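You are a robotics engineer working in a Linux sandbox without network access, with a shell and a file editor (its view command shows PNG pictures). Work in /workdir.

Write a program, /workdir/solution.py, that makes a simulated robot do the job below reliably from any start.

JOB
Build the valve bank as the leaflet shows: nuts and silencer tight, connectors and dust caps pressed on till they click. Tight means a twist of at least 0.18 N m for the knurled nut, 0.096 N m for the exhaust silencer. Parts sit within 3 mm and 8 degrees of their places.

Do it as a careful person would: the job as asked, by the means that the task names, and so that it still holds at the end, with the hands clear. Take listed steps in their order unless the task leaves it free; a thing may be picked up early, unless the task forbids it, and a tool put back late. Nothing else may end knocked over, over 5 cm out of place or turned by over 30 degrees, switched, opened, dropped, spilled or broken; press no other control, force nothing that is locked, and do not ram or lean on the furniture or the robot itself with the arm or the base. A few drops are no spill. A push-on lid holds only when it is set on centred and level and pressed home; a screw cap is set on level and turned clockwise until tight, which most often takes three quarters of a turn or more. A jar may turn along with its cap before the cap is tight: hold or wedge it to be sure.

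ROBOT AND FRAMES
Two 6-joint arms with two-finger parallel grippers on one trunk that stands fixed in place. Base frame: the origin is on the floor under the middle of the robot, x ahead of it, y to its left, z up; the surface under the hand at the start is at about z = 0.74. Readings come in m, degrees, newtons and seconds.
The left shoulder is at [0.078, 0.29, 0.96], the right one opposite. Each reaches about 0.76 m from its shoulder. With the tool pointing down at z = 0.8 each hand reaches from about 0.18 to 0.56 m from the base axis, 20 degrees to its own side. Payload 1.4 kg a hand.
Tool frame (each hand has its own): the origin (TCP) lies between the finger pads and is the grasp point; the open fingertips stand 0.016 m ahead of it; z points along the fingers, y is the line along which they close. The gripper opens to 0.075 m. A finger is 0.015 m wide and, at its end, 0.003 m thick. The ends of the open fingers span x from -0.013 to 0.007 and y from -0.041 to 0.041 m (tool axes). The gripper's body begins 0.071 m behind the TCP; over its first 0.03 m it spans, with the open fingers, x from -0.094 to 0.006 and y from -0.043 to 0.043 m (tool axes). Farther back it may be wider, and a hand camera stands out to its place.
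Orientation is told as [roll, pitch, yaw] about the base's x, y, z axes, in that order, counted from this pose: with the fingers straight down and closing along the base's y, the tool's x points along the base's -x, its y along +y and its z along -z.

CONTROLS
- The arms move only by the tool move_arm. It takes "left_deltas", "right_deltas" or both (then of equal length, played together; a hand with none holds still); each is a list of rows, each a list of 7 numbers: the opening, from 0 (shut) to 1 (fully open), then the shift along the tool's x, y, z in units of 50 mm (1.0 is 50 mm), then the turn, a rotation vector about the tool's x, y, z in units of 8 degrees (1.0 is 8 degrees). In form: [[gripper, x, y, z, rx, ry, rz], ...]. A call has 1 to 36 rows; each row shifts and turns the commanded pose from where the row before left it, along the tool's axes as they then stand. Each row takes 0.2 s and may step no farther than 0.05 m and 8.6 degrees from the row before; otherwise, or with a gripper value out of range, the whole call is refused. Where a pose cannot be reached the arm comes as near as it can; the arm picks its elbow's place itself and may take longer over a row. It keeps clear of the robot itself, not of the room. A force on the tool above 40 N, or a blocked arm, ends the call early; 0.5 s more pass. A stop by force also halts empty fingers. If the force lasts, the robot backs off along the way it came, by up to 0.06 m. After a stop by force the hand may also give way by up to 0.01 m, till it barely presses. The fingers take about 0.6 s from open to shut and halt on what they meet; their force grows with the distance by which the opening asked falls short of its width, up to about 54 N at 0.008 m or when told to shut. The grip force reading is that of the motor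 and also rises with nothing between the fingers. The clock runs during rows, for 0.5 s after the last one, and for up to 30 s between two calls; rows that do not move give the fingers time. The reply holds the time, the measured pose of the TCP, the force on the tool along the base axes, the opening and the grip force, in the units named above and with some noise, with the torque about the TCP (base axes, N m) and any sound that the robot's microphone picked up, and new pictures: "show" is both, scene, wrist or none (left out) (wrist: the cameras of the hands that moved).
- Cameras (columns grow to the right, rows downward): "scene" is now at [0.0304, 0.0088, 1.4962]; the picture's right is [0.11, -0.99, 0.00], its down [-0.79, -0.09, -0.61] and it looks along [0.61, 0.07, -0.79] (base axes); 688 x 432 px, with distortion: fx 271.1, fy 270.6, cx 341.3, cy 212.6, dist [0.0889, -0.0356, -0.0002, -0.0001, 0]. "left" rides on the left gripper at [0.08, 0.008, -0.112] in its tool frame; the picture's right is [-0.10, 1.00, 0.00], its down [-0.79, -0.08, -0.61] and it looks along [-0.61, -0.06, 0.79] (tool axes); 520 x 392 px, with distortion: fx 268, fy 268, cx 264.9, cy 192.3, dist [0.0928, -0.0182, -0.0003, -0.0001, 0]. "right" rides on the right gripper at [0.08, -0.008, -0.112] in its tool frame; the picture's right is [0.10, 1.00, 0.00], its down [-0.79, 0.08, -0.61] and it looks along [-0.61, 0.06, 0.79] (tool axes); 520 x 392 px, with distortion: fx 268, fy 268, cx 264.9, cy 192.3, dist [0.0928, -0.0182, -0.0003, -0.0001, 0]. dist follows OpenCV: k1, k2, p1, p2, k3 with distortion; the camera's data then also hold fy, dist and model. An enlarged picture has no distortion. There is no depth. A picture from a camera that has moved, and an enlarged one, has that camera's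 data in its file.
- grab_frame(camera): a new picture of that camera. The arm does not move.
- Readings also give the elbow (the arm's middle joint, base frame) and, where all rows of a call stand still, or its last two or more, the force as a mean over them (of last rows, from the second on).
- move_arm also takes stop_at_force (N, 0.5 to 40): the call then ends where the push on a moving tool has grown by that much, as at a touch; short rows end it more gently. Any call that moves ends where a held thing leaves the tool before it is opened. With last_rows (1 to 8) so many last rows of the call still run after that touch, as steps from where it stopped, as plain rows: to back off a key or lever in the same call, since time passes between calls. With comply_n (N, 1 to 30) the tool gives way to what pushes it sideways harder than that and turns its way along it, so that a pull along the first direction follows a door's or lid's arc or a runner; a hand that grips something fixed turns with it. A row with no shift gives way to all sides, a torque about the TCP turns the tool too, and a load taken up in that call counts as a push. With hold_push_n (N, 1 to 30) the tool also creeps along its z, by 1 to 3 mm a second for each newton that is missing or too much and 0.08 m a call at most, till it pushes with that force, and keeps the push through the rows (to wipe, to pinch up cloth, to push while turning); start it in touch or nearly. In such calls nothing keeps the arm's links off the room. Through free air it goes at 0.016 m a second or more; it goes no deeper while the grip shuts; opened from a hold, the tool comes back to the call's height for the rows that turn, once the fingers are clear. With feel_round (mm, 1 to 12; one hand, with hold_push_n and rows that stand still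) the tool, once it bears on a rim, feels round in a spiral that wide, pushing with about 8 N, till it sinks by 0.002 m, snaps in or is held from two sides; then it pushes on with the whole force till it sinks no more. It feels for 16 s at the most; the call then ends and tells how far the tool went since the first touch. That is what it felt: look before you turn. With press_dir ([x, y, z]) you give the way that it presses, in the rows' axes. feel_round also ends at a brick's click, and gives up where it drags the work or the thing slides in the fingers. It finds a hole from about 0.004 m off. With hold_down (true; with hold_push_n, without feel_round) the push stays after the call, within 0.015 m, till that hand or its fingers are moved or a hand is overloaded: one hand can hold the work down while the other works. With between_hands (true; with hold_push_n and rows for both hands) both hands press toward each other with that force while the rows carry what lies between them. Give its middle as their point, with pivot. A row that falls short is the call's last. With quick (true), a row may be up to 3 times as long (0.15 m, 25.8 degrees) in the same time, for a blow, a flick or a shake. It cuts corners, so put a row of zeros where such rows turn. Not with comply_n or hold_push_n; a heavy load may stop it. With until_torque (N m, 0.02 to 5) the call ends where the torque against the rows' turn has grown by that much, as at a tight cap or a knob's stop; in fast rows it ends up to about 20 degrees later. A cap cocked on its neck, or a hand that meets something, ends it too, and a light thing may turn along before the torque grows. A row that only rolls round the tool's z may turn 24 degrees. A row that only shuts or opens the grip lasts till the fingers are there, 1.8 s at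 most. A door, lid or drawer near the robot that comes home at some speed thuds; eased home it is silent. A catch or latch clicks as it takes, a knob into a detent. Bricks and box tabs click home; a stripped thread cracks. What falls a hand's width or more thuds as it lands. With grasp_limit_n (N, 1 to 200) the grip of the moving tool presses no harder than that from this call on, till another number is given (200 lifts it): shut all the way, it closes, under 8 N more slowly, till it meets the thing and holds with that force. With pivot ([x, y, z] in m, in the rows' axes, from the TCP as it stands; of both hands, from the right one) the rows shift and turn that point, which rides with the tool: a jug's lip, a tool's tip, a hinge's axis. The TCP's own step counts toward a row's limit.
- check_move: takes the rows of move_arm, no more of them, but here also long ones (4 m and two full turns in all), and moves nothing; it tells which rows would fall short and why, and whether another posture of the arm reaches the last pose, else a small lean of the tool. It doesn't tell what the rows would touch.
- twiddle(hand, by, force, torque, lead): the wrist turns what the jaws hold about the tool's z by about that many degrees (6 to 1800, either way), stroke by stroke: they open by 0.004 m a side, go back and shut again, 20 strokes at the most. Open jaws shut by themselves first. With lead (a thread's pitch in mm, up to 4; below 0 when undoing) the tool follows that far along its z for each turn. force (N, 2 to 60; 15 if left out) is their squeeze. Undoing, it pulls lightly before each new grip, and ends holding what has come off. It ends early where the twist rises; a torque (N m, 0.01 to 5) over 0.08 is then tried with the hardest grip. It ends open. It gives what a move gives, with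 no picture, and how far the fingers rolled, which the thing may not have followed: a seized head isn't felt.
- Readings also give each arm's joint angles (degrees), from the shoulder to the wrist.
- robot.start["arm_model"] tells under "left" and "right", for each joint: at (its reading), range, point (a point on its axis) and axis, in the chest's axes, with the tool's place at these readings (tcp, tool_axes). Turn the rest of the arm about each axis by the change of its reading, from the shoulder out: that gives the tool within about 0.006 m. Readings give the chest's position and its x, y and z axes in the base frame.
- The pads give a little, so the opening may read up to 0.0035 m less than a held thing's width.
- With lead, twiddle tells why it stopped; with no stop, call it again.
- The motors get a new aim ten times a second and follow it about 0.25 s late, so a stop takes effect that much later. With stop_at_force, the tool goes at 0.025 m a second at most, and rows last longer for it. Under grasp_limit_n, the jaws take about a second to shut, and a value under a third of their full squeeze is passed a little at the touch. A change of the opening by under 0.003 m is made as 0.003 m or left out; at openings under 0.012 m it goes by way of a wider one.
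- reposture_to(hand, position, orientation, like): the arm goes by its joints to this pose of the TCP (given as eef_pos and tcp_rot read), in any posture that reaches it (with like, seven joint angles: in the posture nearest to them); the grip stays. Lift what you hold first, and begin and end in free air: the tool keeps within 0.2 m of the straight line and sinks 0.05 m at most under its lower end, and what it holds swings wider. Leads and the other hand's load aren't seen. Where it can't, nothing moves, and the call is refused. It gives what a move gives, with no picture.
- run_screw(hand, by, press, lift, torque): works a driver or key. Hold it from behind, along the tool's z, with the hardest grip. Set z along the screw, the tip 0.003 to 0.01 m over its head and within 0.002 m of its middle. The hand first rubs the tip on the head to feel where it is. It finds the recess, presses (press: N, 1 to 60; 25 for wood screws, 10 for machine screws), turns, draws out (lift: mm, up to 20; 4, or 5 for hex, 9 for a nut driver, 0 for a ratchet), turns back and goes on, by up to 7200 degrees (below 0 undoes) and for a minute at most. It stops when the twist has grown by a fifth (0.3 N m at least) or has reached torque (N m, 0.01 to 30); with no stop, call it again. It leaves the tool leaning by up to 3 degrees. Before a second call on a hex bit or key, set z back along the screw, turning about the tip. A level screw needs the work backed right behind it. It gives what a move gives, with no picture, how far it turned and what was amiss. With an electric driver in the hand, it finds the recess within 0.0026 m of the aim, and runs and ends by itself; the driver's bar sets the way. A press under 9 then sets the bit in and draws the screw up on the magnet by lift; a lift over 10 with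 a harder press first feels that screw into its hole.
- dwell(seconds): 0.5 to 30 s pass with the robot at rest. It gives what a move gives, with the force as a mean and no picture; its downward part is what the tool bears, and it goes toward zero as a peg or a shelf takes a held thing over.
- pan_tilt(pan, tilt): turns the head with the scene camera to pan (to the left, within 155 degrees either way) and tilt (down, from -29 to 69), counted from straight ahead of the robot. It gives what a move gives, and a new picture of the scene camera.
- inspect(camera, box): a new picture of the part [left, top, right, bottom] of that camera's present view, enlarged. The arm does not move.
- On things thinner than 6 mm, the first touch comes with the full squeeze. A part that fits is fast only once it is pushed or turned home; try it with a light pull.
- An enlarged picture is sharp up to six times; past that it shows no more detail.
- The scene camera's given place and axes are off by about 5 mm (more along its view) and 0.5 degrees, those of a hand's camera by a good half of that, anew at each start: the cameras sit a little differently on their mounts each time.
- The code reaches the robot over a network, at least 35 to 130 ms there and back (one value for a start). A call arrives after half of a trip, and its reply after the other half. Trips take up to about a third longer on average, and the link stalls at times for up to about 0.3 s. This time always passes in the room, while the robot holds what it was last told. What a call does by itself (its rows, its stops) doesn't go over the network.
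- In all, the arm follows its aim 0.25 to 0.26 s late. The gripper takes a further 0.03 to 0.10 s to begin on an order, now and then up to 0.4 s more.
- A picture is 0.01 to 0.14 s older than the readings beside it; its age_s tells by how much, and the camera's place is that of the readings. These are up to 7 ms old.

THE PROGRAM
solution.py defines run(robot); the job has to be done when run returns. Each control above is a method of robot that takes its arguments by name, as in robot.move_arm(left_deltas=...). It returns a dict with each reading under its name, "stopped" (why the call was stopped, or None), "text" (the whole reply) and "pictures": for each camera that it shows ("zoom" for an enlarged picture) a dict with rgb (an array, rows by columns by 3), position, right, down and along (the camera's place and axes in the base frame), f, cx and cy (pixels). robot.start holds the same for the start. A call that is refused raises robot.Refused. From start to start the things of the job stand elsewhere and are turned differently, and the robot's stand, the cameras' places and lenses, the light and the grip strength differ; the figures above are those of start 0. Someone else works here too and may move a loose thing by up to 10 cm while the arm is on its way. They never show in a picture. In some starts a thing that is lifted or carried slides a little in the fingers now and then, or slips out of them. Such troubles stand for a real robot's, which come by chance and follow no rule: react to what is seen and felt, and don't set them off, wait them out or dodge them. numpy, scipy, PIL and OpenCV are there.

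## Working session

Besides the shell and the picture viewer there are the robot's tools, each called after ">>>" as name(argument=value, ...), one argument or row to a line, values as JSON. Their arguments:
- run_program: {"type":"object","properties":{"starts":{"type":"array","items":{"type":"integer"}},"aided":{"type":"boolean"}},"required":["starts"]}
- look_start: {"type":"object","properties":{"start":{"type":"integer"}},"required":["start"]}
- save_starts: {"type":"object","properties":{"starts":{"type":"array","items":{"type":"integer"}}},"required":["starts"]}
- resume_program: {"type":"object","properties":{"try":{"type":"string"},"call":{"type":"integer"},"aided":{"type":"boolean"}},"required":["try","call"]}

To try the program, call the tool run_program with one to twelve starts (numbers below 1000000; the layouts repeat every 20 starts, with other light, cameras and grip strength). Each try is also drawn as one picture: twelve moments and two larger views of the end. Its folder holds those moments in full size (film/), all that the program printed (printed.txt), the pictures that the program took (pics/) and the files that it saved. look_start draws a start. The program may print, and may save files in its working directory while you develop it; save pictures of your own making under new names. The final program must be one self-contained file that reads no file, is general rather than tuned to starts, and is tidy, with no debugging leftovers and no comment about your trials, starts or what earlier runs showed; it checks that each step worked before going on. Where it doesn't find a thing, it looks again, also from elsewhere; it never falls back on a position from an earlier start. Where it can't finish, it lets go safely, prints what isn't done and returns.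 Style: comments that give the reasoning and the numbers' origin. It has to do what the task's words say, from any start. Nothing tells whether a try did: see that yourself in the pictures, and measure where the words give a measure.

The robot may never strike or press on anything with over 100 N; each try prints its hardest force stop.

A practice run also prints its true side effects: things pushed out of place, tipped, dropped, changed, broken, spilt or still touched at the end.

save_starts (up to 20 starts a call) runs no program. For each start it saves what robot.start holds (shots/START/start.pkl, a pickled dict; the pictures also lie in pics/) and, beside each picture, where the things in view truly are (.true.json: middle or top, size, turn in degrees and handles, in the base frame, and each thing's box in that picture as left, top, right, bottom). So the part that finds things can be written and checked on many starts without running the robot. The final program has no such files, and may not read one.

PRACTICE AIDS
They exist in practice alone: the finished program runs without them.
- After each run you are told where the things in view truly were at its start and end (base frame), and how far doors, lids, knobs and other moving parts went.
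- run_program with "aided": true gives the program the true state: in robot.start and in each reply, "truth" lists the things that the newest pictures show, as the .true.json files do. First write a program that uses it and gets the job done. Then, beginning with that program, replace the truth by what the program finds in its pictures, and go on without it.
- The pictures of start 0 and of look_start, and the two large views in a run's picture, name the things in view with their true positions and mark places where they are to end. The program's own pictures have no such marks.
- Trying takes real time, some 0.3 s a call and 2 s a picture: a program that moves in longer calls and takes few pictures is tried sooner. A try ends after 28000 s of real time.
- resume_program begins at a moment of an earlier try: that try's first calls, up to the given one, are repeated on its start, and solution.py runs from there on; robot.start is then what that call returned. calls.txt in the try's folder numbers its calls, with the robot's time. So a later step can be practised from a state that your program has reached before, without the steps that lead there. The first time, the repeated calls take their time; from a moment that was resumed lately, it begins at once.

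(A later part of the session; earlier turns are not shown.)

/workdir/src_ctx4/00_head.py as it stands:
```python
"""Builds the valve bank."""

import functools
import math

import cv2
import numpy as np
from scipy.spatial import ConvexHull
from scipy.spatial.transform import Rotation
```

```bash
cd /workdir; cat src/00_head.py src/50_hand.py
```

```text
"""Builds the valve bank."""

import functools
import itertools
import math

import cv2
import numpy as np
from scipy.spatial import ConvexHull, cKDTree
from scipy.spatial.transform import Rotation


# ---------------------------------------------------------------- an arm and its hand

class Mishap(Exception):
    """A step went wrong in a way that another try may mend."""


def skew(v):
    return np.array([[0, -v[2], v[1]], [v[2], 0, -v[0]], [-v[1], v[0], 0]])


def hand_rot(yaw, tilt):
    """Tool axes with the fingers leaning outward by tilt degrees, in the direction yaw."""
    return yawed(yaw) @ turn((0, -math.radians(tilt), 0)) @ TOOL_DOWN


class Chain:
    """The arm's kinematics, from robot.start["arm_model"]; the third entry there is no joint."""

    JOINTS = [0, 1, 3, 4, 5, 6]

    def __init__(self, model, chest):
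        self.home = np.radians(model["at"])[self.JOINTS]
        self.limits = np.radians(model["range"])[self.JOINTS]
        self.points = carry(chest, 1000 * np.array(model["point"])[self.JOINTS])
        self.axes = unit(np.array(model["axis"])[self.JOINTS]) @ chest[:3, :3].T
        self.tool = chest @ pose(1000 * np.array(model["tcp"]), tidy_rot(np.array(model["tool_axes"]).T))

    def forward(self, q):
        """The tool's pose and its Jacobian."""
        frame, points, axes = np.eye(4), [], []
        for point, axis, angle in zip(self.points, self.axes, q - self.home):
            points.append(carry(frame, point))
            axes.append(frame[:3, :3] @ axis)
            rot = turn(axis * angle)
            frame = frame @ pose(point - rot @ point, rot)
        tool = frame @ self.tool
        return tool, np.vstack([np.cross(axes, tool[:3, 3] - np.array(points)).T, np.transpose(axes)])

    def solve(self, target, q):
        """Joint angles for a tool pose, from a first guess, and the mm by which they miss it."""
        scale = np.array([1, 1, 1, 200, 200, 200.0])
        for _ in range(40):
            tool, jacobian = self.forward(q)
            miss, jacobian = scale * gap(tool, target), scale[:, None] * jacobian
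            if np.linalg.norm(miss) < 0.02:
                break
            step = np.linalg.solve(jacobian.T @ jacobian + 10 * np.eye(6), jacobian.T @ miss)
            q = np.clip(q + step * min(1, 0.3 / np.abs(step).max()), *self.limits.T)
        return q, float(np.linalg.norm(miss))

    def slack(self, target, q):
        """Degrees left before the elbow is straight or a wrist joint is at its end; below 0 out of reach."""
        q, miss = self.solve(target, q)
        q = np.degrees(q)
        return -miss if miss > 0.5 else min(q[2] - 12, 2 * (88 - abs(q[3])), 2 * (88 - abs(q[4] - 90)), 118 - abs(q[5]))


class PoseError:
    """Kalman filter for the step from the tool's read pose to its true one, fed by the hand's pictures.

    The step is linear in: an offset of each joint, an offset of the whole arm, the sag of the three
    pitch joints, the play in the base joint, a smooth rest (random waves over the joint angles) and
    a passing rest that is forgotten as the arm moves on. The sizes are those seen when the hands'
    cameras were located on the bank from a few dozen poses.
    """

    PLAY = math.radians(0.14)
    PASSING = np.array([0.5, 0.5, 0.6, 0.002, 0.002, 0.0015])

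    def __init__(self, chain):
        self.chain = chain
        random = np.random.default_rng(0)
        self.waves = random.normal(size=(24, 6)) / 0.6
        self.phases = random.uniform(0, 2 * np.pi, 24)
        self.state = np.zeros(6 + 6 + 4 + 3 + 1 + 6 * 24)
        self.covariance = np.eye(len(self.state))
        self.state[19] = 2.5                # the play is scaled so that its usual size is 2.5 deviations
        self.joints, self.play = chain.home, 0.0

    def play_at(self, q):
        """The base joint's link lags its motor: -1 to 1 across the play."""
        return float(np.clip(self.play - (q[0] - self.joints[0]) / self.PLAY, -1, 1))

    def kept(self, q):
        return math.exp(-np.abs(q - self.joints).max() / math.radians(25))

    def features(self, q):
        tool, jacobian = self.chain.forward(q)
        arm = tool[:3, 3] - (490, 0, BLOCK_Z)
        whole = np.c_[np.eye(6, 3) * 5, np.r_[np.cross(UP, arm), UP] * 0.01]
        lever = np.abs(jacobian[2, 1:4]) / (450, 250, 150)      # the load's lever on each pitch joint
        waves = np.cos(self.waves @ q + self.phases) / math.sqrt(12)
        return np.c_[np.diag(self.PASSING) * self.kept(q), jacobian * math.radians(2.2), whole,
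                     jacobian[:, 1:4] * lever * math.radians(1.0), jacobian[:, 0] * self.play_at(q) * self.PLAY / 2.5,
                     np.kron(waves, np.diag([1, 1, 1, 0.002, 0.002, 0.002]))]

    def at(self, q):
        return self.features(q) @ self.state

    def moved(self, q, forget=0.0):
        kept = self.kept(q) * (1 - forget)
        self.state[:6] *= kept
        self.covariance[:6] *= kept
        self.covariance[:, :6] *= kept
        self.covariance[:6, :6] += (1 - kept ** 2) * np.eye(6)
        self.play, self.joints = self.play_at(q), q

    def learn(self, link, before, after, step):
        """Take in a fit that moved link @ state by step and shrank its covariance from before to after."""
        gain = self.covariance @ link.T @ np.linalg.inv(before)
        self.state = self.state + gain @ step
        self.covariance = self.covariance - gain @ (before - after) @ gain.T


class Hand:
    """Moves are given as true poses of the tool; the pose error is taken off before they are sent."""

    # From pressing a fingertip on the block: the joints' stiffness (N mm per radian), and the
    # share of the way to the aim by which the readings run ahead of the links.
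    STIFFNESS = np.array([80.0, 80, 80, 10, 10, 10]) * 1000
    FLEX = 0.09

    def __init__(self, robot, side):
        self.robot, self.side = robot, side
        start = robot.start
        chest = pose(1000 * np.array(start["chest position"]), tidy_rot(np.array(start["chest axes"]).T))
        self.chain = Chain(start["arm_model"][side], chest)
        self.error = PoseError(self.chain)
        self.clicked = False
        self.take(start)
        self.aim = self.read
        self.opening = self.width
        self.load = None                    # the Part that the hand holds, in the tool's frame
        self.lens = Picture(start["pictures"][side])
        self.nominal_mount = inverse(self.lens.camera) @ self.read  # the tool in the camera's frame
        self.mount = self.nominal_mount
        # Up and out to the side, where it hides nothing from the head.
        self.home = pose((285, math.copysign(460, self.chain.points[0, 1]), 1003), hand_rot(0, 12))

    # ---- readings

    def take(self, reply):
        key = self.side + "_"
        if key + "eef_pos" not in reply:
            return reply
        rot = Rotation.from_euler("xyz", reply[key + "tcp_rot"], degrees=True).as_matrix() @ TOOL_DOWN
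        self.set_read(pose(1000 * np.array(reply[key + "eef_pos"]), rot))
        self.width = 1000 * reply[key + "grip_width"]
        self.force = np.array(reply[key + "contact_force"])
        self.torque = np.array(reply[key + "ft_torque"])
        self.stopped = reply["stopped"]
        self.rest = None
        self.reply = reply
        return reply

    def set_read(self, read):
        self.read = read
        self.joints = self.chain.solve(read, self.error.joints)[0]
        self.error.moved(self.joints)

    @property
    def tool(self):
        return nudged(self.read, self.error.at(self.joints) - self.FLEX * gap(self.read, self.aim))

    @property
    def camera(self):
        return self.tool @ inverse(self.mount)

    @property
    def parked(self):
        return np.linalg.norm(gap(self.tool, self.home)[:3]) < 60

    def twist(self, point):
        """The torque (N m) that resists a clockwise turn about the vertical through a point of the room."""
        return self.torque[2] + np.cross(self.tool[:3, 3] - point, self.force)[2] / 1000

    def reading_for(self, target):
        q, read = self.joints, nudged(target, -self.error.at(self.joints))
        for _ in range(2):
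            q = self.chain.solve(read, q)[0]
            read = nudged(target, -self.error.at(q))
        return read

    def slack(self, target):
        """As the chain's, but none where the camera comes near the trunk and shoulders, which stop it at about x = 190."""
        q = self.chain.solve(target, self.chain.home)[0]
        x, y, _ = (target @ inverse(self.mount))[:3, 3]
        return min(self.chain.slack(nudged(target, -self.error.at(q)), q), max(x - 190, abs(y) - 400))

    def leaning(self, read, point, push, twist=0.0):
        """The aim at which a tool held at this reading bears straight down with push (N) at a point of its own,
        and twists it clockwise (N m)."""
        q = self.chain.solve(read, self.joints)[0]
        tool, jacobian = self.chain.forward(q)
        force = -push * UP
        wrench = np.r_[force, np.cross(tool[:3, :3] @ point, force) - 1000 * twist * UP]
        return self.chain.forward(q + jacobian.T @ wrench / self.STIFFNESS)[0] if push else read

    # ---- moving

    def row(self, a, b):
        step = inverse(a) @ b
        return [float(v) for v in (min(self.opening / FULL_OPENING, 1), *step[:3, 3] / 50, *np.degrees(turn_vector(step[:3, :3])) / 8)]

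    def send(self, aims, **options):
        """Play one row for each aim."""
        for first in range(0, len(aims), 36):
            batch = aims[first:first + 36]
            rows = [self.row(a, b) for a, b in zip([self.aim] + batch, batch)]
            reply = self.take(self.robot.move_arm(**{self.side + "_deltas": rows}, **options))
            self.aim = batch[-1]
            self.clicked |= any(word in str(reply.get("heard")) for word in ("snap", "click"))
            if self.stopped or "out of reach" in reply["text"]:
                self.aim = self.read        # the robot's own aim starts again from about here
                raise Mishap(self.stopped or "a pose was out of reach")

    def renew_aim(self):
        """Set the robot's aim anew, in free air.

        Rows are steps from that aim, which can't be read. It is lost after a stop, and over some
        hundred calls it creeps millimetres away from the one reckoned here.
        """
        before = gap(self.read, self.aim)  #D
        angles = Rotation.from_matrix(self.aim[:3, :3] @ TOOL_DOWN).as_euler("xyz", degrees=True)
        try:
            self.take(self.robot.reposture_to(hand=self.side, position=(self.aim[:3, 3] / 1000).tolist(),
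                                              orientation=angles.tolist(), like=list(self.reply[self.side + "_joint angles"])))
        except self.robot.Refused as refusal:
            log("  REFUSED renew", refusal)  #D
            pass                            # the old aim still serves; the next renewal mends it
        log("  renew", g6(before), g6(gap(self.read, self.aim)))  #D

    @staticmethod
    def between(a, b, step, degrees=8.0):
        way = gap(a, b)
        count = max(1, math.ceil(np.linalg.norm(way[:3]) / step), math.ceil(np.degrees(np.linalg.norm(way[3:])) / degrees))
        return [nudged(a, way * k / count) for k in range(1, count + 1)]

    def move(self, *targets, step=30.0, **options):
        """Straight lines through the targets, easing into the last one."""
        aims = [self.aim]
        for target in targets:
            aims += self.between(aims[-1], self.reading_for(target), step)
        aims[-1:] = [nudged(aims[-2], share * gap(aims[-2], aims[-1])) for share in (0.6, 0.9, 1.0, 1.0)]
        self.send(aims[1:], **options)

    def settle(self, target, level=0.5, height=1.0, tries=8, point=FINGERTIP):
        """Correct the aim until a point of the tool is within these mm of where the target has it."""
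        for _ in range(tries + 1):
            miss = carry(target, point) - carry(self.tool, point)
            if math.hypot(*miss[:2]) < level and abs(miss[2]) < height:
                return True
            if _ < tries:
                aim = nudged(self.aim, 0.7 * gap(self.read, self.reading_for(target)))
                self.send(self.between(self.aim, aim, 10.0) + [aim])
        return False

    def grip(self, opening, **options):
        self.opening = opening
        self.send([self.aim] * 2, **options)

    def holds(self):
        """Whether the load is still there. The pads give by up to 3.5 mm."""
        if self.load and self.width < self.load.width - 4:
            self.load = None
        return self.load is not None

    def relax(self):
        """Take the aim back to where the hand is, so that it doesn't spring when it lets go."""
        for _ in range(2):
            if np.linalg.norm(gap(self.aim, self.read) * (1, 1, 1, 200, 200, 200)) > 5:
                self.send(self.between(self.aim, self.read, 15, 4) + [self.read])

    def rise(self, height):
        self.move(raised(self.tool, height / 3), raised(self.tool, height), step=12)

    def let_go(self):
        self.relax()
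        self.load = None
        self.grip(self.width + 11)

    def wiggle(self, radius):
        """Circle the aim. The joints' friction and give take up about half of the radius."""
        centre = self.aim
        angles = np.linspace(0, 4 * np.pi, 17)
        radii = radius * np.minimum(1, np.minimum(angles, 4 * np.pi - angles) / np.pi)
        self.send([nudged(centre, np.r_[r * math.cos(a), r * math.sin(a), 0, 0, 0, 0]) for r, a in zip(radii, angles)])
        log("    wiggle", radius)  #D

    # ---- looking

    def picture(self, point=None, span=None):
        """A picture of the hand's camera: the whole view, or span mm across round a point of the room."""
        if point is None:
            picture = Picture(self.take(self.robot.grab_frame(camera=self.side))["pictures"][self.side])
        else:
            box = self.lens.box_round(carry(inverse(self.camera), point), span)
            picture = Picture(self.take(self.robot.inspect(camera=self.side, box=box))["pictures"]["zoom"])
        # A picture comes without readings, but the camera's place in it tells how the arm has crept on.
        if self.rest is None:
            self.rest = inverse(picture.camera) @ self.read
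        self.set_read(picture.camera @ self.rest)
        return picture

    def blockers(self, margin=1.0, load=True):
        out = [(gripper_solids(round(self.width)), self.mount, margin)]
        if self.load and load:
            out.append((self.load.kind.rough, self.mount @ self.load.at, margin))
        return out

    def calibrate(self):
        """Find where the camera sits on its mount, from the outline of the open fingers."""
        pictures = [self.picture(), self.picture(carry(self.tool, (-5, 0, -8)), 130)]
        outline = finger_outline()
        start = pose(slide_onto(pictures[0], outline, self.nominal_mount, 8)[:3, 3], self.nominal_mount[:3, :3])
        self.mount = fit_shape(pictures, outline, start, self.nominal_mount, spread(2.5, 0.25), reaches=(8, 6, 4, 3, 2, 2)).at

    def sight(self, picture, shape, where, doubt=None, others=(), least=0.5):
        """Fit a shape that stands at about where (covariance doubt), learn from it, and return its pose.

        None if less than the least share of its edges is found.
        """
        camera = self.camera
        back = inverse(camera)
        prior = back @ where
        to_camera = np.kron(np.eye(2), back[:3, :3])
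        lever = np.eye(6)
        lever[:3, 3:] = -skew(where[:3, 3] - self.read[:3, 3])
        link = -to_camera @ lever @ self.error.features(self.joints)
        own = np.linalg.inv(spread(0.1, 0.04)) + (0 if doubt is None else doubt)
        before = link @ self.error.covariance @ link.T + to_camera @ own @ to_camera.T
        blockers = self.blockers() + [(other, back @ at, 0.5) for other, at in others]
        fit = search_shape(picture, shape, prior, before, blockers)
        self.last_fit = fit  #D
        if fit.merit() < least:
            return None
        self.error.learn(link, before, fit.covariance, gap(prior, fit.at))
        return self.camera @ fit.at
```

```bash
cd /workdir; cp -r src src_ctx6; python3 build.py dbg.py exp11.py && wc -l solution.py; cat src/10_geom.py src/20_shape.py src/30_models.py
```

```text
2039 solution.py
# ---------------------------------------------------------------- poses
# Lengths are millimetres throughout; a pose is a 4 x 4 matrix.

UP = np.array([0.0, 0.0, 1.0])
TOOL_DOWN = np.diag([-1.0, 1.0, -1.0])      # tool axes at roll = pitch = yaw = 0


def unit(v):
    return v / np.linalg.norm(v, axis=-1, keepdims=True)


def turn(vector):
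    """Rotation matrix of a rotation vector in radians."""
    return cv2.Rodrigues(np.asarray(vector, float))[0]


def turn_vector(rot):
    return Rotation.from_matrix(rot).as_rotvec()


def yawed(degrees):
    return turn(math.radians(degrees) * UP)


def pose(position=(0, 0, 0), rot=None):
    out = np.eye(4)
    out[:3, 3] = position
    if rot is not None:
        out[:3, :3] = rot
    return out


def inverse(a):
    return pose(-a[:3, :3].T @ a[:3, 3], a[:3, :3].T)


def carry(a, points):
    """Points of the frame a, told in a's parent frame."""
    return np.asarray(points, float) @ a[:3, :3].T + a[:3, 3]


def nudged(a, step, about=None):
    """The pose shifted by step[:3] and turned by step[3:] about a point (its origin by default)."""
    about = a[:3, 3] if about is None else np.asarray(about, float)
    rot = turn(step[3:])
    return pose(about + rot @ (a[:3, 3] - about) + step[:3], rot @ a[:3, :3])


def raised(a, height):
    return pose(a[:3, 3] + height * UP, a[:3, :3])


def spun(a, degrees):
    """The pose turned about its own z."""
    return a @ pose(rot=yawed(degrees))


def gap(a, b):
    """The step that takes pose a to pose b."""
    return np.r_[b[:3, 3] - a[:3, 3], turn_vector(b[:3, :3] @ a[:3, :3].T)]


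def tidy_rot(rot):
    u, _, v = np.linalg.svd(rot)
    return u @ v


def yaw_of(a):
    return math.degrees(math.atan2(a[1, 0] - a[0, 1], a[0, 0] + a[1, 1]))


def bearing(v):
    return math.degrees(math.atan2(v[1], v[0]))


def lean_of(a):
    """Degrees between the pose's z and the vertical."""
    return math.degrees(math.acos(np.clip(a[2, 2], -1, 1)))


def wrapped(degrees, period=360.0):
    return (degrees + period / 2) % period - period / 2


# ---------------------------------------------------------------- shapes

class Shape:
    """A rigid thing as a camera sees it: points on its edges, and convex solids that hide them."""

    def __init__(self, step=1.0):
        self.step = step                    # spacing of the edge points
        self.points = np.zeros((0, 3))
        self.tangents = np.zeros((0, 3))
        self.cones = []                     # x, y, r0, z0, r1, z1: their outline depends on the view
        self.solids = []                    # (planes, centre, radius)
        self.corners = np.zeros((0, 3))     # of the solids

    def _edge(self, points, tangents):
        self.points = np.vstack([self.points, points])
        self.tangents = np.vstack([self.tangents, tangents])

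    def line(self, a, b):
        a, b = np.array(a, float), np.array(b, float)
        count = int(np.linalg.norm(b - a) / self.step - 0.63)      # keep off the corners
        if count > 0:
            share = (np.arange(count) + 1.0) / (count + 1)
            self._edge(a + share[:, None] * (b - a), np.tile(unit(b - a), (count, 1)))
        return self

    def loop(self, corners):
        for a, b in zip(corners, np.roll(corners, -1, axis=0)):
            self.line(a, b)
        return self

    def circle(self, r, z, x=0.0, y=0.0):
        angle = np.linspace(0, 2 * np.pi, max(12, int(2 * np.pi * r / self.step + 0.37)), endpoint=False)
        c, s = np.cos(angle), np.sin(angle)
        self._edge(np.c_[x + r * c, y + r * s, z + 0 * c], np.c_[-s, c, 0 * c])
        return self

    def solid(self, corners):
        """The convex hull of the corners hides what lies behind it."""
        corners = np.array(corners, float)
        planes = np.unique(ConvexHull(corners).equations.round(5), axis=0)
        centre = (corners.min(axis=0) + corners.max(axis=0)) / 2
        self.solids.append((planes, centre, np.linalg.norm(corners - centre, axis=1).max()))
        self.corners = np.vstack([self.corners, corners])
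        return self

    def prism(self, sides, levels, x=0.0, y=0.0, foot=True):
        """Upright prism. sides: (direction in degrees, distance); levels: (z, inset), for chamfers."""
        angle, reach = np.array(sides, float).T
        normals = np.c_[np.cos(np.radians(angle)), np.sin(np.radians(angle))]
        pairs = np.stack([normals, np.roll(normals, -1, axis=0)], axis=1)
        loops = []
        for z, inset in levels:
            corners = np.linalg.solve(pairs, np.c_[reach, np.roll(reach, -1)][..., None] - inset)[..., 0]
            loops.append(np.c_[corners + (x, y), np.full(len(corners), z)])
        for corners in loops[0 if foot else 1:]:
            self.loop(corners)
        for lower, upper in zip(loops, loops[1:]):
            for a, b in zip(lower, upper):
                self.line(a, b)
        return self.solid(np.vstack(loops))

    def box(self, x0, x1, y0, y1, z0, z1, chamfer=0.0, foot=True):
        levels = [(z0, 0), (z1 - chamfer, 0), (z1, chamfer)] if chamfer else [(z0, 0), (z1, 0)]
        return self.prism([(0, x1), (90, y1), (180, -x0), (270, -y0)], levels, foot=foot)

    def lathe(self, profile, x=0.0, y=0.0, foot=True):
        """Upright turned body with a convex profile of (r, z), from the bottom up."""
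        for r, z in profile[0 if foot else 1:]:
            self.circle(r, z, x, y)
        self.cones += [(x, y, *a, *b) for a, b in zip(profile, profile[1:]) if b[1] - a[1] > 2]
        angle = np.radians(np.arange(0, 360, 18))
        return self.solid([(x + r * math.cos(a), y + r * math.sin(a), z) for r, z in profile for a in angle])

    def add(self, other, at):
        """Take in another shape; its turned bodies keep their outline only if it stands upright."""
        self._edge(carry(at, other.points), other.tangents @ at[:3, :3].T)
        self.corners = np.vstack([self.corners, carry(at, other.corners)])
        if at[2, 2] > 0.999:
            for x, y, r0, z0, r1, z1 in other.cones:
                x, y, z = carry(at, (x, y, 0))
                self.cones.append((x, y, r0, z0 + z, r1, z1 + z))
        for planes, centre, radius in other.solids:
            normals = planes[:, :3] @ at[:3, :3].T
            self.solids.append((np.c_[normals, planes[:, 3] - normals @ at[:3, 3]], carry(at, centre), radius))
        return self

    def edges(self, eye):
        """All edge points and their tangents for an eye at this place, hidden or not."""
        points, tangents = [self.points], [self.tangents]
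        for x, y, r0, z0, r1, z1 in self.cones:
            radius_at_eye = r0 + (r1 - r0) * (eye[2] - z0) / (z1 - z0)
            spread = math.acos(np.clip(radius_at_eye / max(math.hypot(eye[0] - x, eye[1] - y), 1e-6), -1, 1))
            count = max(1, int((z1 - z0) / self.step - 0.63))
            share = (np.arange(count)[:, None] + 1.0) / (count + 1)
            for angle in math.atan2(eye[1] - y, eye[0] - x) + np.array([spread, -spread]):
                a, b = (np.array([x + r * math.cos(angle), y + r * math.sin(angle), z]) for r, z in ((r0, z0), (r1, z1)))
                points.append(a + share * (b - a))
                tangents.append(np.tile(unit(b - a), (count, 1)))
        return np.vstack(points), np.vstack(tangents)

    def hides(self, points, eye, grow=-0.12):
        """Which points lie behind a solid. Solids are shrunk a little, so as not to hide their own edges."""
        hidden = np.zeros(len(points), bool)
        rays = unit(eye - points)
        for planes, centre, radius in self.solids:
            along = ((centre - points) * rays).sum(axis=1)
            miss = ((centre - points) ** 2).sum(axis=1) - along ** 2
            near = np.flatnonzero(~hidden & (miss < (radius + abs(grow)) ** 2) & (along > -radius))
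            if len(near):
                outside = points[near] @ planes[:, :3].T + planes[:, 3] - grow
                rate = rays[near] @ planes[:, :3].T
                cross = -outside / np.where(np.abs(rate) < 1e-9, 1e-9, rate)
                enter = np.where(rate <= -1e-9, cross, 0).max(axis=1)
                leave = np.where(rate > -1e-9, cross, np.inf).min(axis=1)
                hidden[near] = (leave > np.maximum(enter, 0)) & (enter < np.linalg.norm(eye - points[near], axis=1))
        return hidden

    def distance(self, points):
        """About how near the nearest of the points comes to a solid."""
        return min((points @ planes[:, :3].T + planes[:, 3]).max(axis=1).min(initial=np.inf) for planes, _, _ in self.solids)


def hexagon(across_flats, start=0):
    return [(start + 60 * k, across_flats / 2) for k in range(6)]


def rectangle(length, width, chamfer):
    reach = [length / 2, (length / 2 + width / 2 - chamfer) / math.sqrt(2), width / 2]
    return [(45 * k, reach[min(k % 4, -k % 4)]) for k in range(8)]


# ---------------------------------------------------------------- the things
# Sizes were measured by fitting these shapes to close pictures from several sides.
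# The bank's frame: origin on the block's top at the middle tube, x away from its label, y left.

TABLE_Z = 741.0
MAT_Z = 748.0
BLOCK_Z = 778.0
STATIONS = (72.0, 0.0, -72.0)       # y of the three tubes, from the left
TUBE_TOP = 71.0
NIPPLE_X, NIPPLE_TOP = -37.0, 14.0
EXHAUST = (-22.2, -123.9)
PLUG_X, PLUG_Z = 37.0, 30.0         # where a connector sits, in its coil's frame


def bank_shape(step):
    s = Shape(step)
    s.box(-60.25, 59.65, -179.4, 139.35, -34, -30.8, foot=False)
    # The block's edges are bevelled: in front its lower rim shows, at the back its upper one.
    s.loop(np.array([(-52.05, -148, -0.3), (-52.05, 108, -0.3), (29.6, 108, 0), (29.6, -148, 0)]))
    s.solid([(x, y, z) for y in (-148, 108) for x, z in ((-52.05, -0.3), (29.6, 0), (-52.05, -31), (29.6, -31))])
    s.circle(5.3, 0, *EXHAUST)
    for y in STATIONS:
        s.lathe([(4.96, 0), (4.96, 58.1)], 0, y)
        s.lathe([(4.05, 58.7), (4.05, 69.8), (2.9, 70.9)], 0, y, foot=False)
        for side in (1, -1):
            s.lathe([(2, 0), (2, 19)], 10, y + side * 20.8, foot=False)
        s.prism(hexagon(17), [(0.85, 0), (3.9, 0), (4.85, 0.95)], NIPPLE_X, y)
        s.lathe([(5.95, 4.85), (5.95, 12.9), (4.95, 13.9)], NIPPLE_X, y, foot=False).circle(2.85, 13.9, NIPPLE_X, y)
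    for side in (1, -1):            # the clamps only hide things
        s.solid([(x, -20 + side * y, z) for x in (-15, 15) for y in (120, 151) for z in (-0.5, 10)])
        s.solid([(x, -20 + side * y, z) for x in (-15, 15) for y in (127, 151) for z in (-31, 0)])
    return s


def washer_shape(step, radius, height, bore):
    profile = [(radius - 0.55, 0), (radius, 0.55), (radius, height - 0.62), (radius - 0.62, height)]
    return Shape(step).lathe(profile).circle(bore, height).circle(bore, 0)


def cap_shape(step):
    return Shape(step).lathe([(8.45, 0), (9, 0.55), (9, 13.3), (8.28, 14)]).circle(9, 9.9).circle(9, 11.15).circle(6.2, 0)


def coil_shape(step):
    s = Shape(step).box(-18.1, 17.8, -18, 18, 0, 42).circle(5.25, 42).circle(10.5, 42).circle(5.25, 0)
    s.loop(np.array([(-18.2, y, z) for y, z in ((13.3, 10.5), (13.3, 32.3), (-13.3, 32.3), (-13.3, 10.5))]))
    s.prism(rectangle(34.4, 32, 2), [(0, 2), (2, 0), (27.9, 0), (29.9, 2)], 34.9)
    s.box(27.8, 46.3, -9.1, 9.1, 30, 34.8, foot=False)
    for y in (5, -5):
        s.box(32, 38, y - 0.5, y + 0.5, 34.8, 44, foot=False)
    return s.box(41.5, 42.5, -3, 3, 34.8, 44, foot=False)


def connector_shape(step):
    s = Shape(step).box(-14, 14, -14, 14, 0, 15)
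    s.prism(rectangle(28, 28, 1.2), [(16.2, 0), (28.85, 0)])
    top = np.array([(x, y, 30.05) for x, y in ((12.8, 12.8), (-12.8, 12.8), (-12.8, -12.8), (12.8, -12.8))])
    s.loop(top).solid(np.vstack([top, top * (1, 1, 0.5)])).circle(3.95, 30.4)
    gland = Shape(step).lathe([(7.5, 14), (7.5, 26)], foot=False)
    return s.add(gland, pose((0, 0, 17), turn((0, math.pi / 2, 0))))


def silencer_shape(step):
    """The origin is at the underside of the hexagon, two of whose flats face along y."""
    s = Shape(step).prism(hexagon(18.25, 30), [(0, 1), (1, 0), (8, 0), (9, 1)])
    return s.lathe([(7.97, 10), (6.2, 27.05), (5.2, 28.05)]).lathe([(4.9, -8), (4.9, 0)])


def holder_shape(step):
    return Shape(step).box(-14, 14, -14, 14, 0, 10)


FINGERTIP = np.array([5.5, 0.0, 16.0])      # the fingers' farthest corner, in the tool's frame
PAD = np.array([1.0, 0.0, 12.0])            # as near the fingers' end as a grip holds at any tilt
# What comes lowest as the hand tilts: the fingers' two corners, and with 2 mm to spare the body's and the camera's.
HAND_CORNERS = np.array([FINGERTIP, (-6.9, 0, 12.8), (-99, 0, -57), (105, 0, -95)])
FULL_OPENING = 75.0


def finger_outline():
    """The outline of the fully open fingers, as the hand's camera sees it."""
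    s = Shape(1.0)
    for side in (1, -1):
        for path in ([(7, 0, 13.7), (7, 2.8, 13.7)],
                     [(7, 2.2, 13.7), (7, 7.0, -12.9), (7, 22.6, -50.2)],
                     [(-6.85, 0, 12.75), (-17.45, 0, 0.75), (-38.6, 0, -32.2)]):
            path = (np.array(path) + (0, FULL_OPENING / 2, 0)) * (1, side, 1)
            for a, b in zip(path, path[1:]):
                s.line(a, b)
    return s


@functools.lru_cache(maxsize=None)
def gripper_solids(opening, with_camera=False):
    s = Shape().solid([(x, y, z) for x in (-97, 7) for y in (-75, 75) for z in (-59, -100)])
    if with_camera:
        s.solid([(x, y, z) for x in (0, 105) for y in (-32, 32) for z in (-95, -140)])
    sections = [(16, 5.5, 4, 2.3), (12.8, 7, -7, 2.6), (0.75, 7, -17.5, 4.8), (-13, 7, -27, 7.1), (-62, 7, -60, 31)]
    for side in (1, -1):
        for part in (sections[:4], sections[3:]):
            s.solid([(x, side * (opening / 2 + y), z) for z, front, back, thick in part for x in (front, back) for y in (0, thick)])
    return s
```

>>> run_program(
  starts=[120,121,122,124],
)

```text
start 120: the program ran to its end; ended at 2165 s after 1534 calls; force stops 0; side effects: none; picture: runs/026_start120/film.png
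truly, at the start (base frame, m): steel spacer middle [0.441, 0.394, 0.752], turned -115.0 degrees; seal ring middle [0.495, 0.369, 0.752], turned -115.0 degrees; solenoid coil middle [0.579, 0.33, 0.77], turned -115.0 degrees; steel spacer middle [0.411, 0.328, 0.752], turned -115.0 degrees; seal ring middle [0.465, 0.303, 0.752], turned -115.0 degrees; solenoid coil middle [0.549, 0.265, 0.77], turned -115.0 degrees; steel spacer middle [0.381, 0.263, 0.752], turned -115.0 degrees; seal ring middle [0.435, 0.238, 0.752], turned -115.0 degrees; solenoid coil middle [0.519, 0.199, 0.77], turned -115.0 degrees; knurled nut middle [0.403, -0.293, 0.754], turned -81.0 degrees; valve connector middle [0.469, -0.283, 0.763], turned -81.0 degrees; dust cap middle [0.344, -0.302, 0.755], turned -81.0 degrees; knurled nut middle [0.414, -0.364, 0.754], turned -81.0 degrees; valve connector middle [0.48, -0.354, 0.763], turned -81.0 degrees; dust cap middle [0.355, -0.373, 0.755], turned -81.0 degrees; knurled nut middle [0.425, -0.435, 0.754], turned -81.0 degrees
truly, at the end (base frame, m): steel spacer middle [0.495, -0.082, 0.782], turned -115.0 degrees; seal ring middle [0.495, -0.082, 0.833], turned -126.0 degrees; solenoid coil middle [0.512, 0.062, 0.809], turned -91.0 degrees; steel spacer middle [0.495, -0.01, 0.782], turned -113.0 degrees; seal ring middle [0.495, -0.01, 0.833], turned -115.0 degrees; solenoid coil middle [0.512, -0.01, 0.809], turned -91.0 degrees; steel spacer middle [0.495, 0.062, 0.782], turned -174.0 degrees; seal ring middle [0.495, 0.062, 0.833], turned -108.0 degrees; solenoid coil middle [0.512, -0.082, 0.809], turned -91.0 degrees; knurled nut middle [0.495, 0.062, 0.843], turned -44.0 degrees; valve connector middle [0.538, 0.062,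 0.832], turned -91.0 degrees; dust cap middle [0.458, 0.062, 0.79], turned -70.0 degrees; knurled nut middle [0.495, -0.01, 0.843], turned -34.0 degrees; valve connector middle [0.538, -0.01, 0.832], turned -91.0 degrees; dust cap middle [0.458, -0.01, 0.79], turned -62.0 degrees; knurled nut middle [0.495, -0.082, 0.843], turned -22.0 degrees
undone []

start 121: the program ran to its end; ended at 2230 s after 1549 calls; force stops 0; side effects: none; picture: runs/026_start121/film.png
truly, at the start (base frame, m): steel spacer middle [0.419, 0.405, 0.752], turned -107.0 degrees; seal ring middle [0.476, 0.387, 0.752], turned -107.0 degrees; solenoid coil middle [0.564, 0.359, 0.77], turned -107.0 degrees; steel spacer middle [0.397, 0.336, 0.752], turned -107.0 degrees; seal ring middle [0.455, 0.318, 0.752], turned -107.0 degrees; solenoid coil middle [0.542, 0.291, 0.77], turned -107.0 degrees; steel spacer middle [0.376, 0.267, 0.752], turned -107.0 degrees; seal ring middle [0.433, 0.25, 0.752], turned -107.0 degrees; solenoid coil middle [0.521, 0.222, 0.77], turned -107.0 degrees; knurled nut middle [0.504, -0.317, 0.754], turned -80.0 degrees; valve connector middle [0.569, -0.305, 0.763], turned -80.0 degrees; dust cap middle [0.445, -0.328, 0.755], turned -80.0 degrees; knurled nut middle [0.517, -0.388, 0.754], turned -80.0 degrees; valve connector middle [0.582, -0.376, 0.763], turned -80.0 degrees; dust cap middle [0.458, -0.399, 0.755], turned -80.0 degrees; knurled nut middle [0.53, -0.459, 0.754], turned -80.0 degrees
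truly, at the end (base frame, m): steel spacer middle [0.495, -0.082, 0.782], turned -125.0 degrees; seal ring middle [0.495, -0.082, 0.833], turned -114.0 degrees; solenoid coil middle [0.512, 0.062, 0.809], turned -90.0 degrees; steel spacer middle [0.495, -0.01, 0.782], turned -112.0 degrees; seal ring middle [0.495, -0.01, 0.833], turned -115.0 degrees; solenoid coil middle [0.512, -0.01, 0.809], turned -91.0 degrees; steel spacer middle [0.495, 0.062, 0.782], turned -159.0 degrees; seal ring middle [0.495, 0.062, 0.833], turned -105.0 degrees; solenoid coil middle [0.512, -0.082, 0.809], turned -91.0 degrees; knurled nut middle [0.495, 0.062, 0.843], turned -40.0 degrees; valve connector middle [0.538, 0.061, 0.832], turned -90.0 degrees; dust cap middle [0.458, 0.062, 0.79], turned -78.0 degrees; knurled nut middle [0.495, -0.01, 0.843], turned -31.0 degrees; valve connector middle [0.538, -0.011, 0.832], turned -91.0 degrees; dust cap middle [0.458, -0.01, 0.79], turned -69.0 degrees; knurled nut middle [0.495, -0.082, 0.843], turned -17.0 degrees
right dust cap: the dust cap is not where it was
undone []

start 122: the program ran to its end; ended at 5523 s after 4832 calls; force stops 0; side effects: none; picture: runs/026_start122/film.png
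truly, at the start (base frame, m): steel spacer middle [0.442, 0.372, 0.752], turned -98.0 degrees; seal ring middle [0.502, 0.364, 0.752], turned -98.0 degrees; solenoid coil middle [0.593, 0.351, 0.77], turned -98.0 degrees; steel spacer middle [0.432, 0.301, 0.752], turned -98.0 degrees; seal ring middle [0.492, 0.292, 0.752], turned -98.0 degrees; solenoid coil middle [0.583, 0.28, 0.77], turned -98.0 degrees; steel spacer middle [0.422, 0.23, 0.752], turned -98.0 degrees; seal ring middle [0.482, 0.221, 0.752], turned -98.0 degrees; solenoid coil middle [0.573, 0.208, 0.77], turned -98.0 degrees; knurled nut middle [0.52, -0.246, 0.754], turned -77.0 degrees; valve connector middle [0.585, -0.231, 0.763], turned -77.0 degrees; dust cap middle [0.462, -0.26, 0.755], turned -77.0 degrees; knurled nut middle [0.537, -0.316, 0.754], turned -77.0 degrees; valve connector middle [0.602, -0.301, 0.763], turned -77.0 degrees; dust cap middle [0.479, -0.33, 0.755], turned -77.0 degrees; knurled nut middle [0.553, -0.386, 0.754], turned -77.0 degrees
truly, at the end (base frame, m): steel spacer middle [0.495, -0.082, 0.782], turned -114.0 degrees; seal ring middle [0.495, -0.082, 0.833], turned -125.0 degrees; solenoid coil middle [0.512, 0.062, 0.809], turned -91.0 degrees; steel spacer middle [0.495, -0.01, 0.782], turned -99.0 degrees; seal ring middle [0.495, -0.01, 0.833], turned -100.0 degrees; solenoid coil middle [0.512, -0.01, 0.809], turned -91.0 degrees; steel spacer middle [0.495, 0.062, 0.782], turned -148.0 degrees; seal ring middle [0.495, 0.062, 0.833], turned -90.0 degrees; solenoid coil middle [0.511, -0.082, 0.809], turned -91.0 degrees; knurled nut middle [0.495, 0.062, 0.843], turned -46.0 degrees; valve connector middle [0.538, 0.061, 0.832], turned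 -91.0 degrees; dust cap middle [0.458, 0.062, 0.79], turned -86.0 degrees; knurled nut middle [0.495, -0.01, 0.843], turned -38.0 degrees; valve connector middle [0.538, -0.011, 0.832], turned -91.0 degrees; dust cap middle [0.458, -0.01, 0.79], turned -76.0 degrees; knurled nut middle [0.495, -0.082, 0.843], turned -29.0 degrees
silencer: the silencer doesn't get tight
silencer: the silencer doesn't get tight
silencer: the silencer doesn't get tight
silencer: the silencer doesn't get tight
silencer: the silencer doesn't get tight
silencer: the silencer doesn't get tight
silencer: the silencer doesn't get tight
silencer: the silencer doesn't get tight
undone ['silencer']

start 124: the program ran to its end; ended at 2001 s after 1461 calls; force stops 0; side effects: none; picture: runs/026_start124/film.png
truly, at the start (base frame, m): steel spacer middle [0.361, 0.34, 0.752], turned -74.0 degrees; seal ring middle [0.419, 0.356, 0.752], turned -74.0 degrees; solenoid coil middle [0.507, 0.381, 0.77], turned -74.0 degrees; steel spacer middle [0.38, 0.27, 0.752], turned -74.0 degrees; seal ring middle [0.438, 0.287, 0.752], turned -74.0 degrees; solenoid coil middle [0.527, 0.311, 0.77], turned -74.0 degrees; steel spacer middle [0.4, 0.201, 0.752], turned -74.0 degrees; seal ring middle [0.457, 0.217, 0.752], turned -74.0 degrees; solenoid coil middle [0.546, 0.242, 0.77], turned -74.0 degrees; knurled nut middle [0.505, -0.31, 0.754], turned -97.0 degrees; valve connector middle [0.571, -0.318, 0.763], turned -97.0 degrees; dust cap middle [0.446, -0.303, 0.755], turned -97.0 degrees; knurled nut middle [0.497, -0.382, 0.754], turned -97.0 degrees; valve connector middle [0.563, -0.39, 0.763], turned -97.0 degrees; dust cap middle [0.437, -0.375, 0.755],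 turned -97.0 degrees; knurled nut middle [0.488, -0.453, 0.754], turned -97.0 degrees
truly, at the end (base frame, m): steel spacer middle [0.495, 0.062, 0.782], turned -145.0 degrees; seal ring middle [0.495, 0.062, 0.833], turned -88.0 degrees; solenoid coil middle [0.512, 0.062, 0.809], turned -91.0 degrees; steel spacer middle [0.495, -0.01, 0.782], turned -67.0 degrees; seal ring middle [0.495, -0.01, 0.833], turned -68.0 degrees; solenoid coil middle [0.512, -0.01, 0.809], turned -91.0 degrees; steel spacer middle [0.495, -0.082, 0.782], turned -56.0 degrees; seal ring middle [0.495, -0.082, 0.833], turned -69.0 degrees; solenoid coil middle [0.511, -0.082, 0.809], turned -91.0 degrees; knurled nut middle [0.495, -0.082, 0.843], turned -57.0 degrees; valve connector middle [0.538, -0.01, 0.832], turned -91.0 degrees; dust cap middle [0.458, -0.082, 0.79], turned -97.0 degrees; knurled nut middle [0.495, -0.01, 0.843], turned -48.0 degrees; valve connector middle [0.538, 0.061, 0.832], turned -91.0 degrees; dust cap middle [0.458, -0.01, 0.79], turned -86.0 degrees; knurled nut middle [0.495, 0.062, 0.843], turned -39.0 degrees
undone []
```

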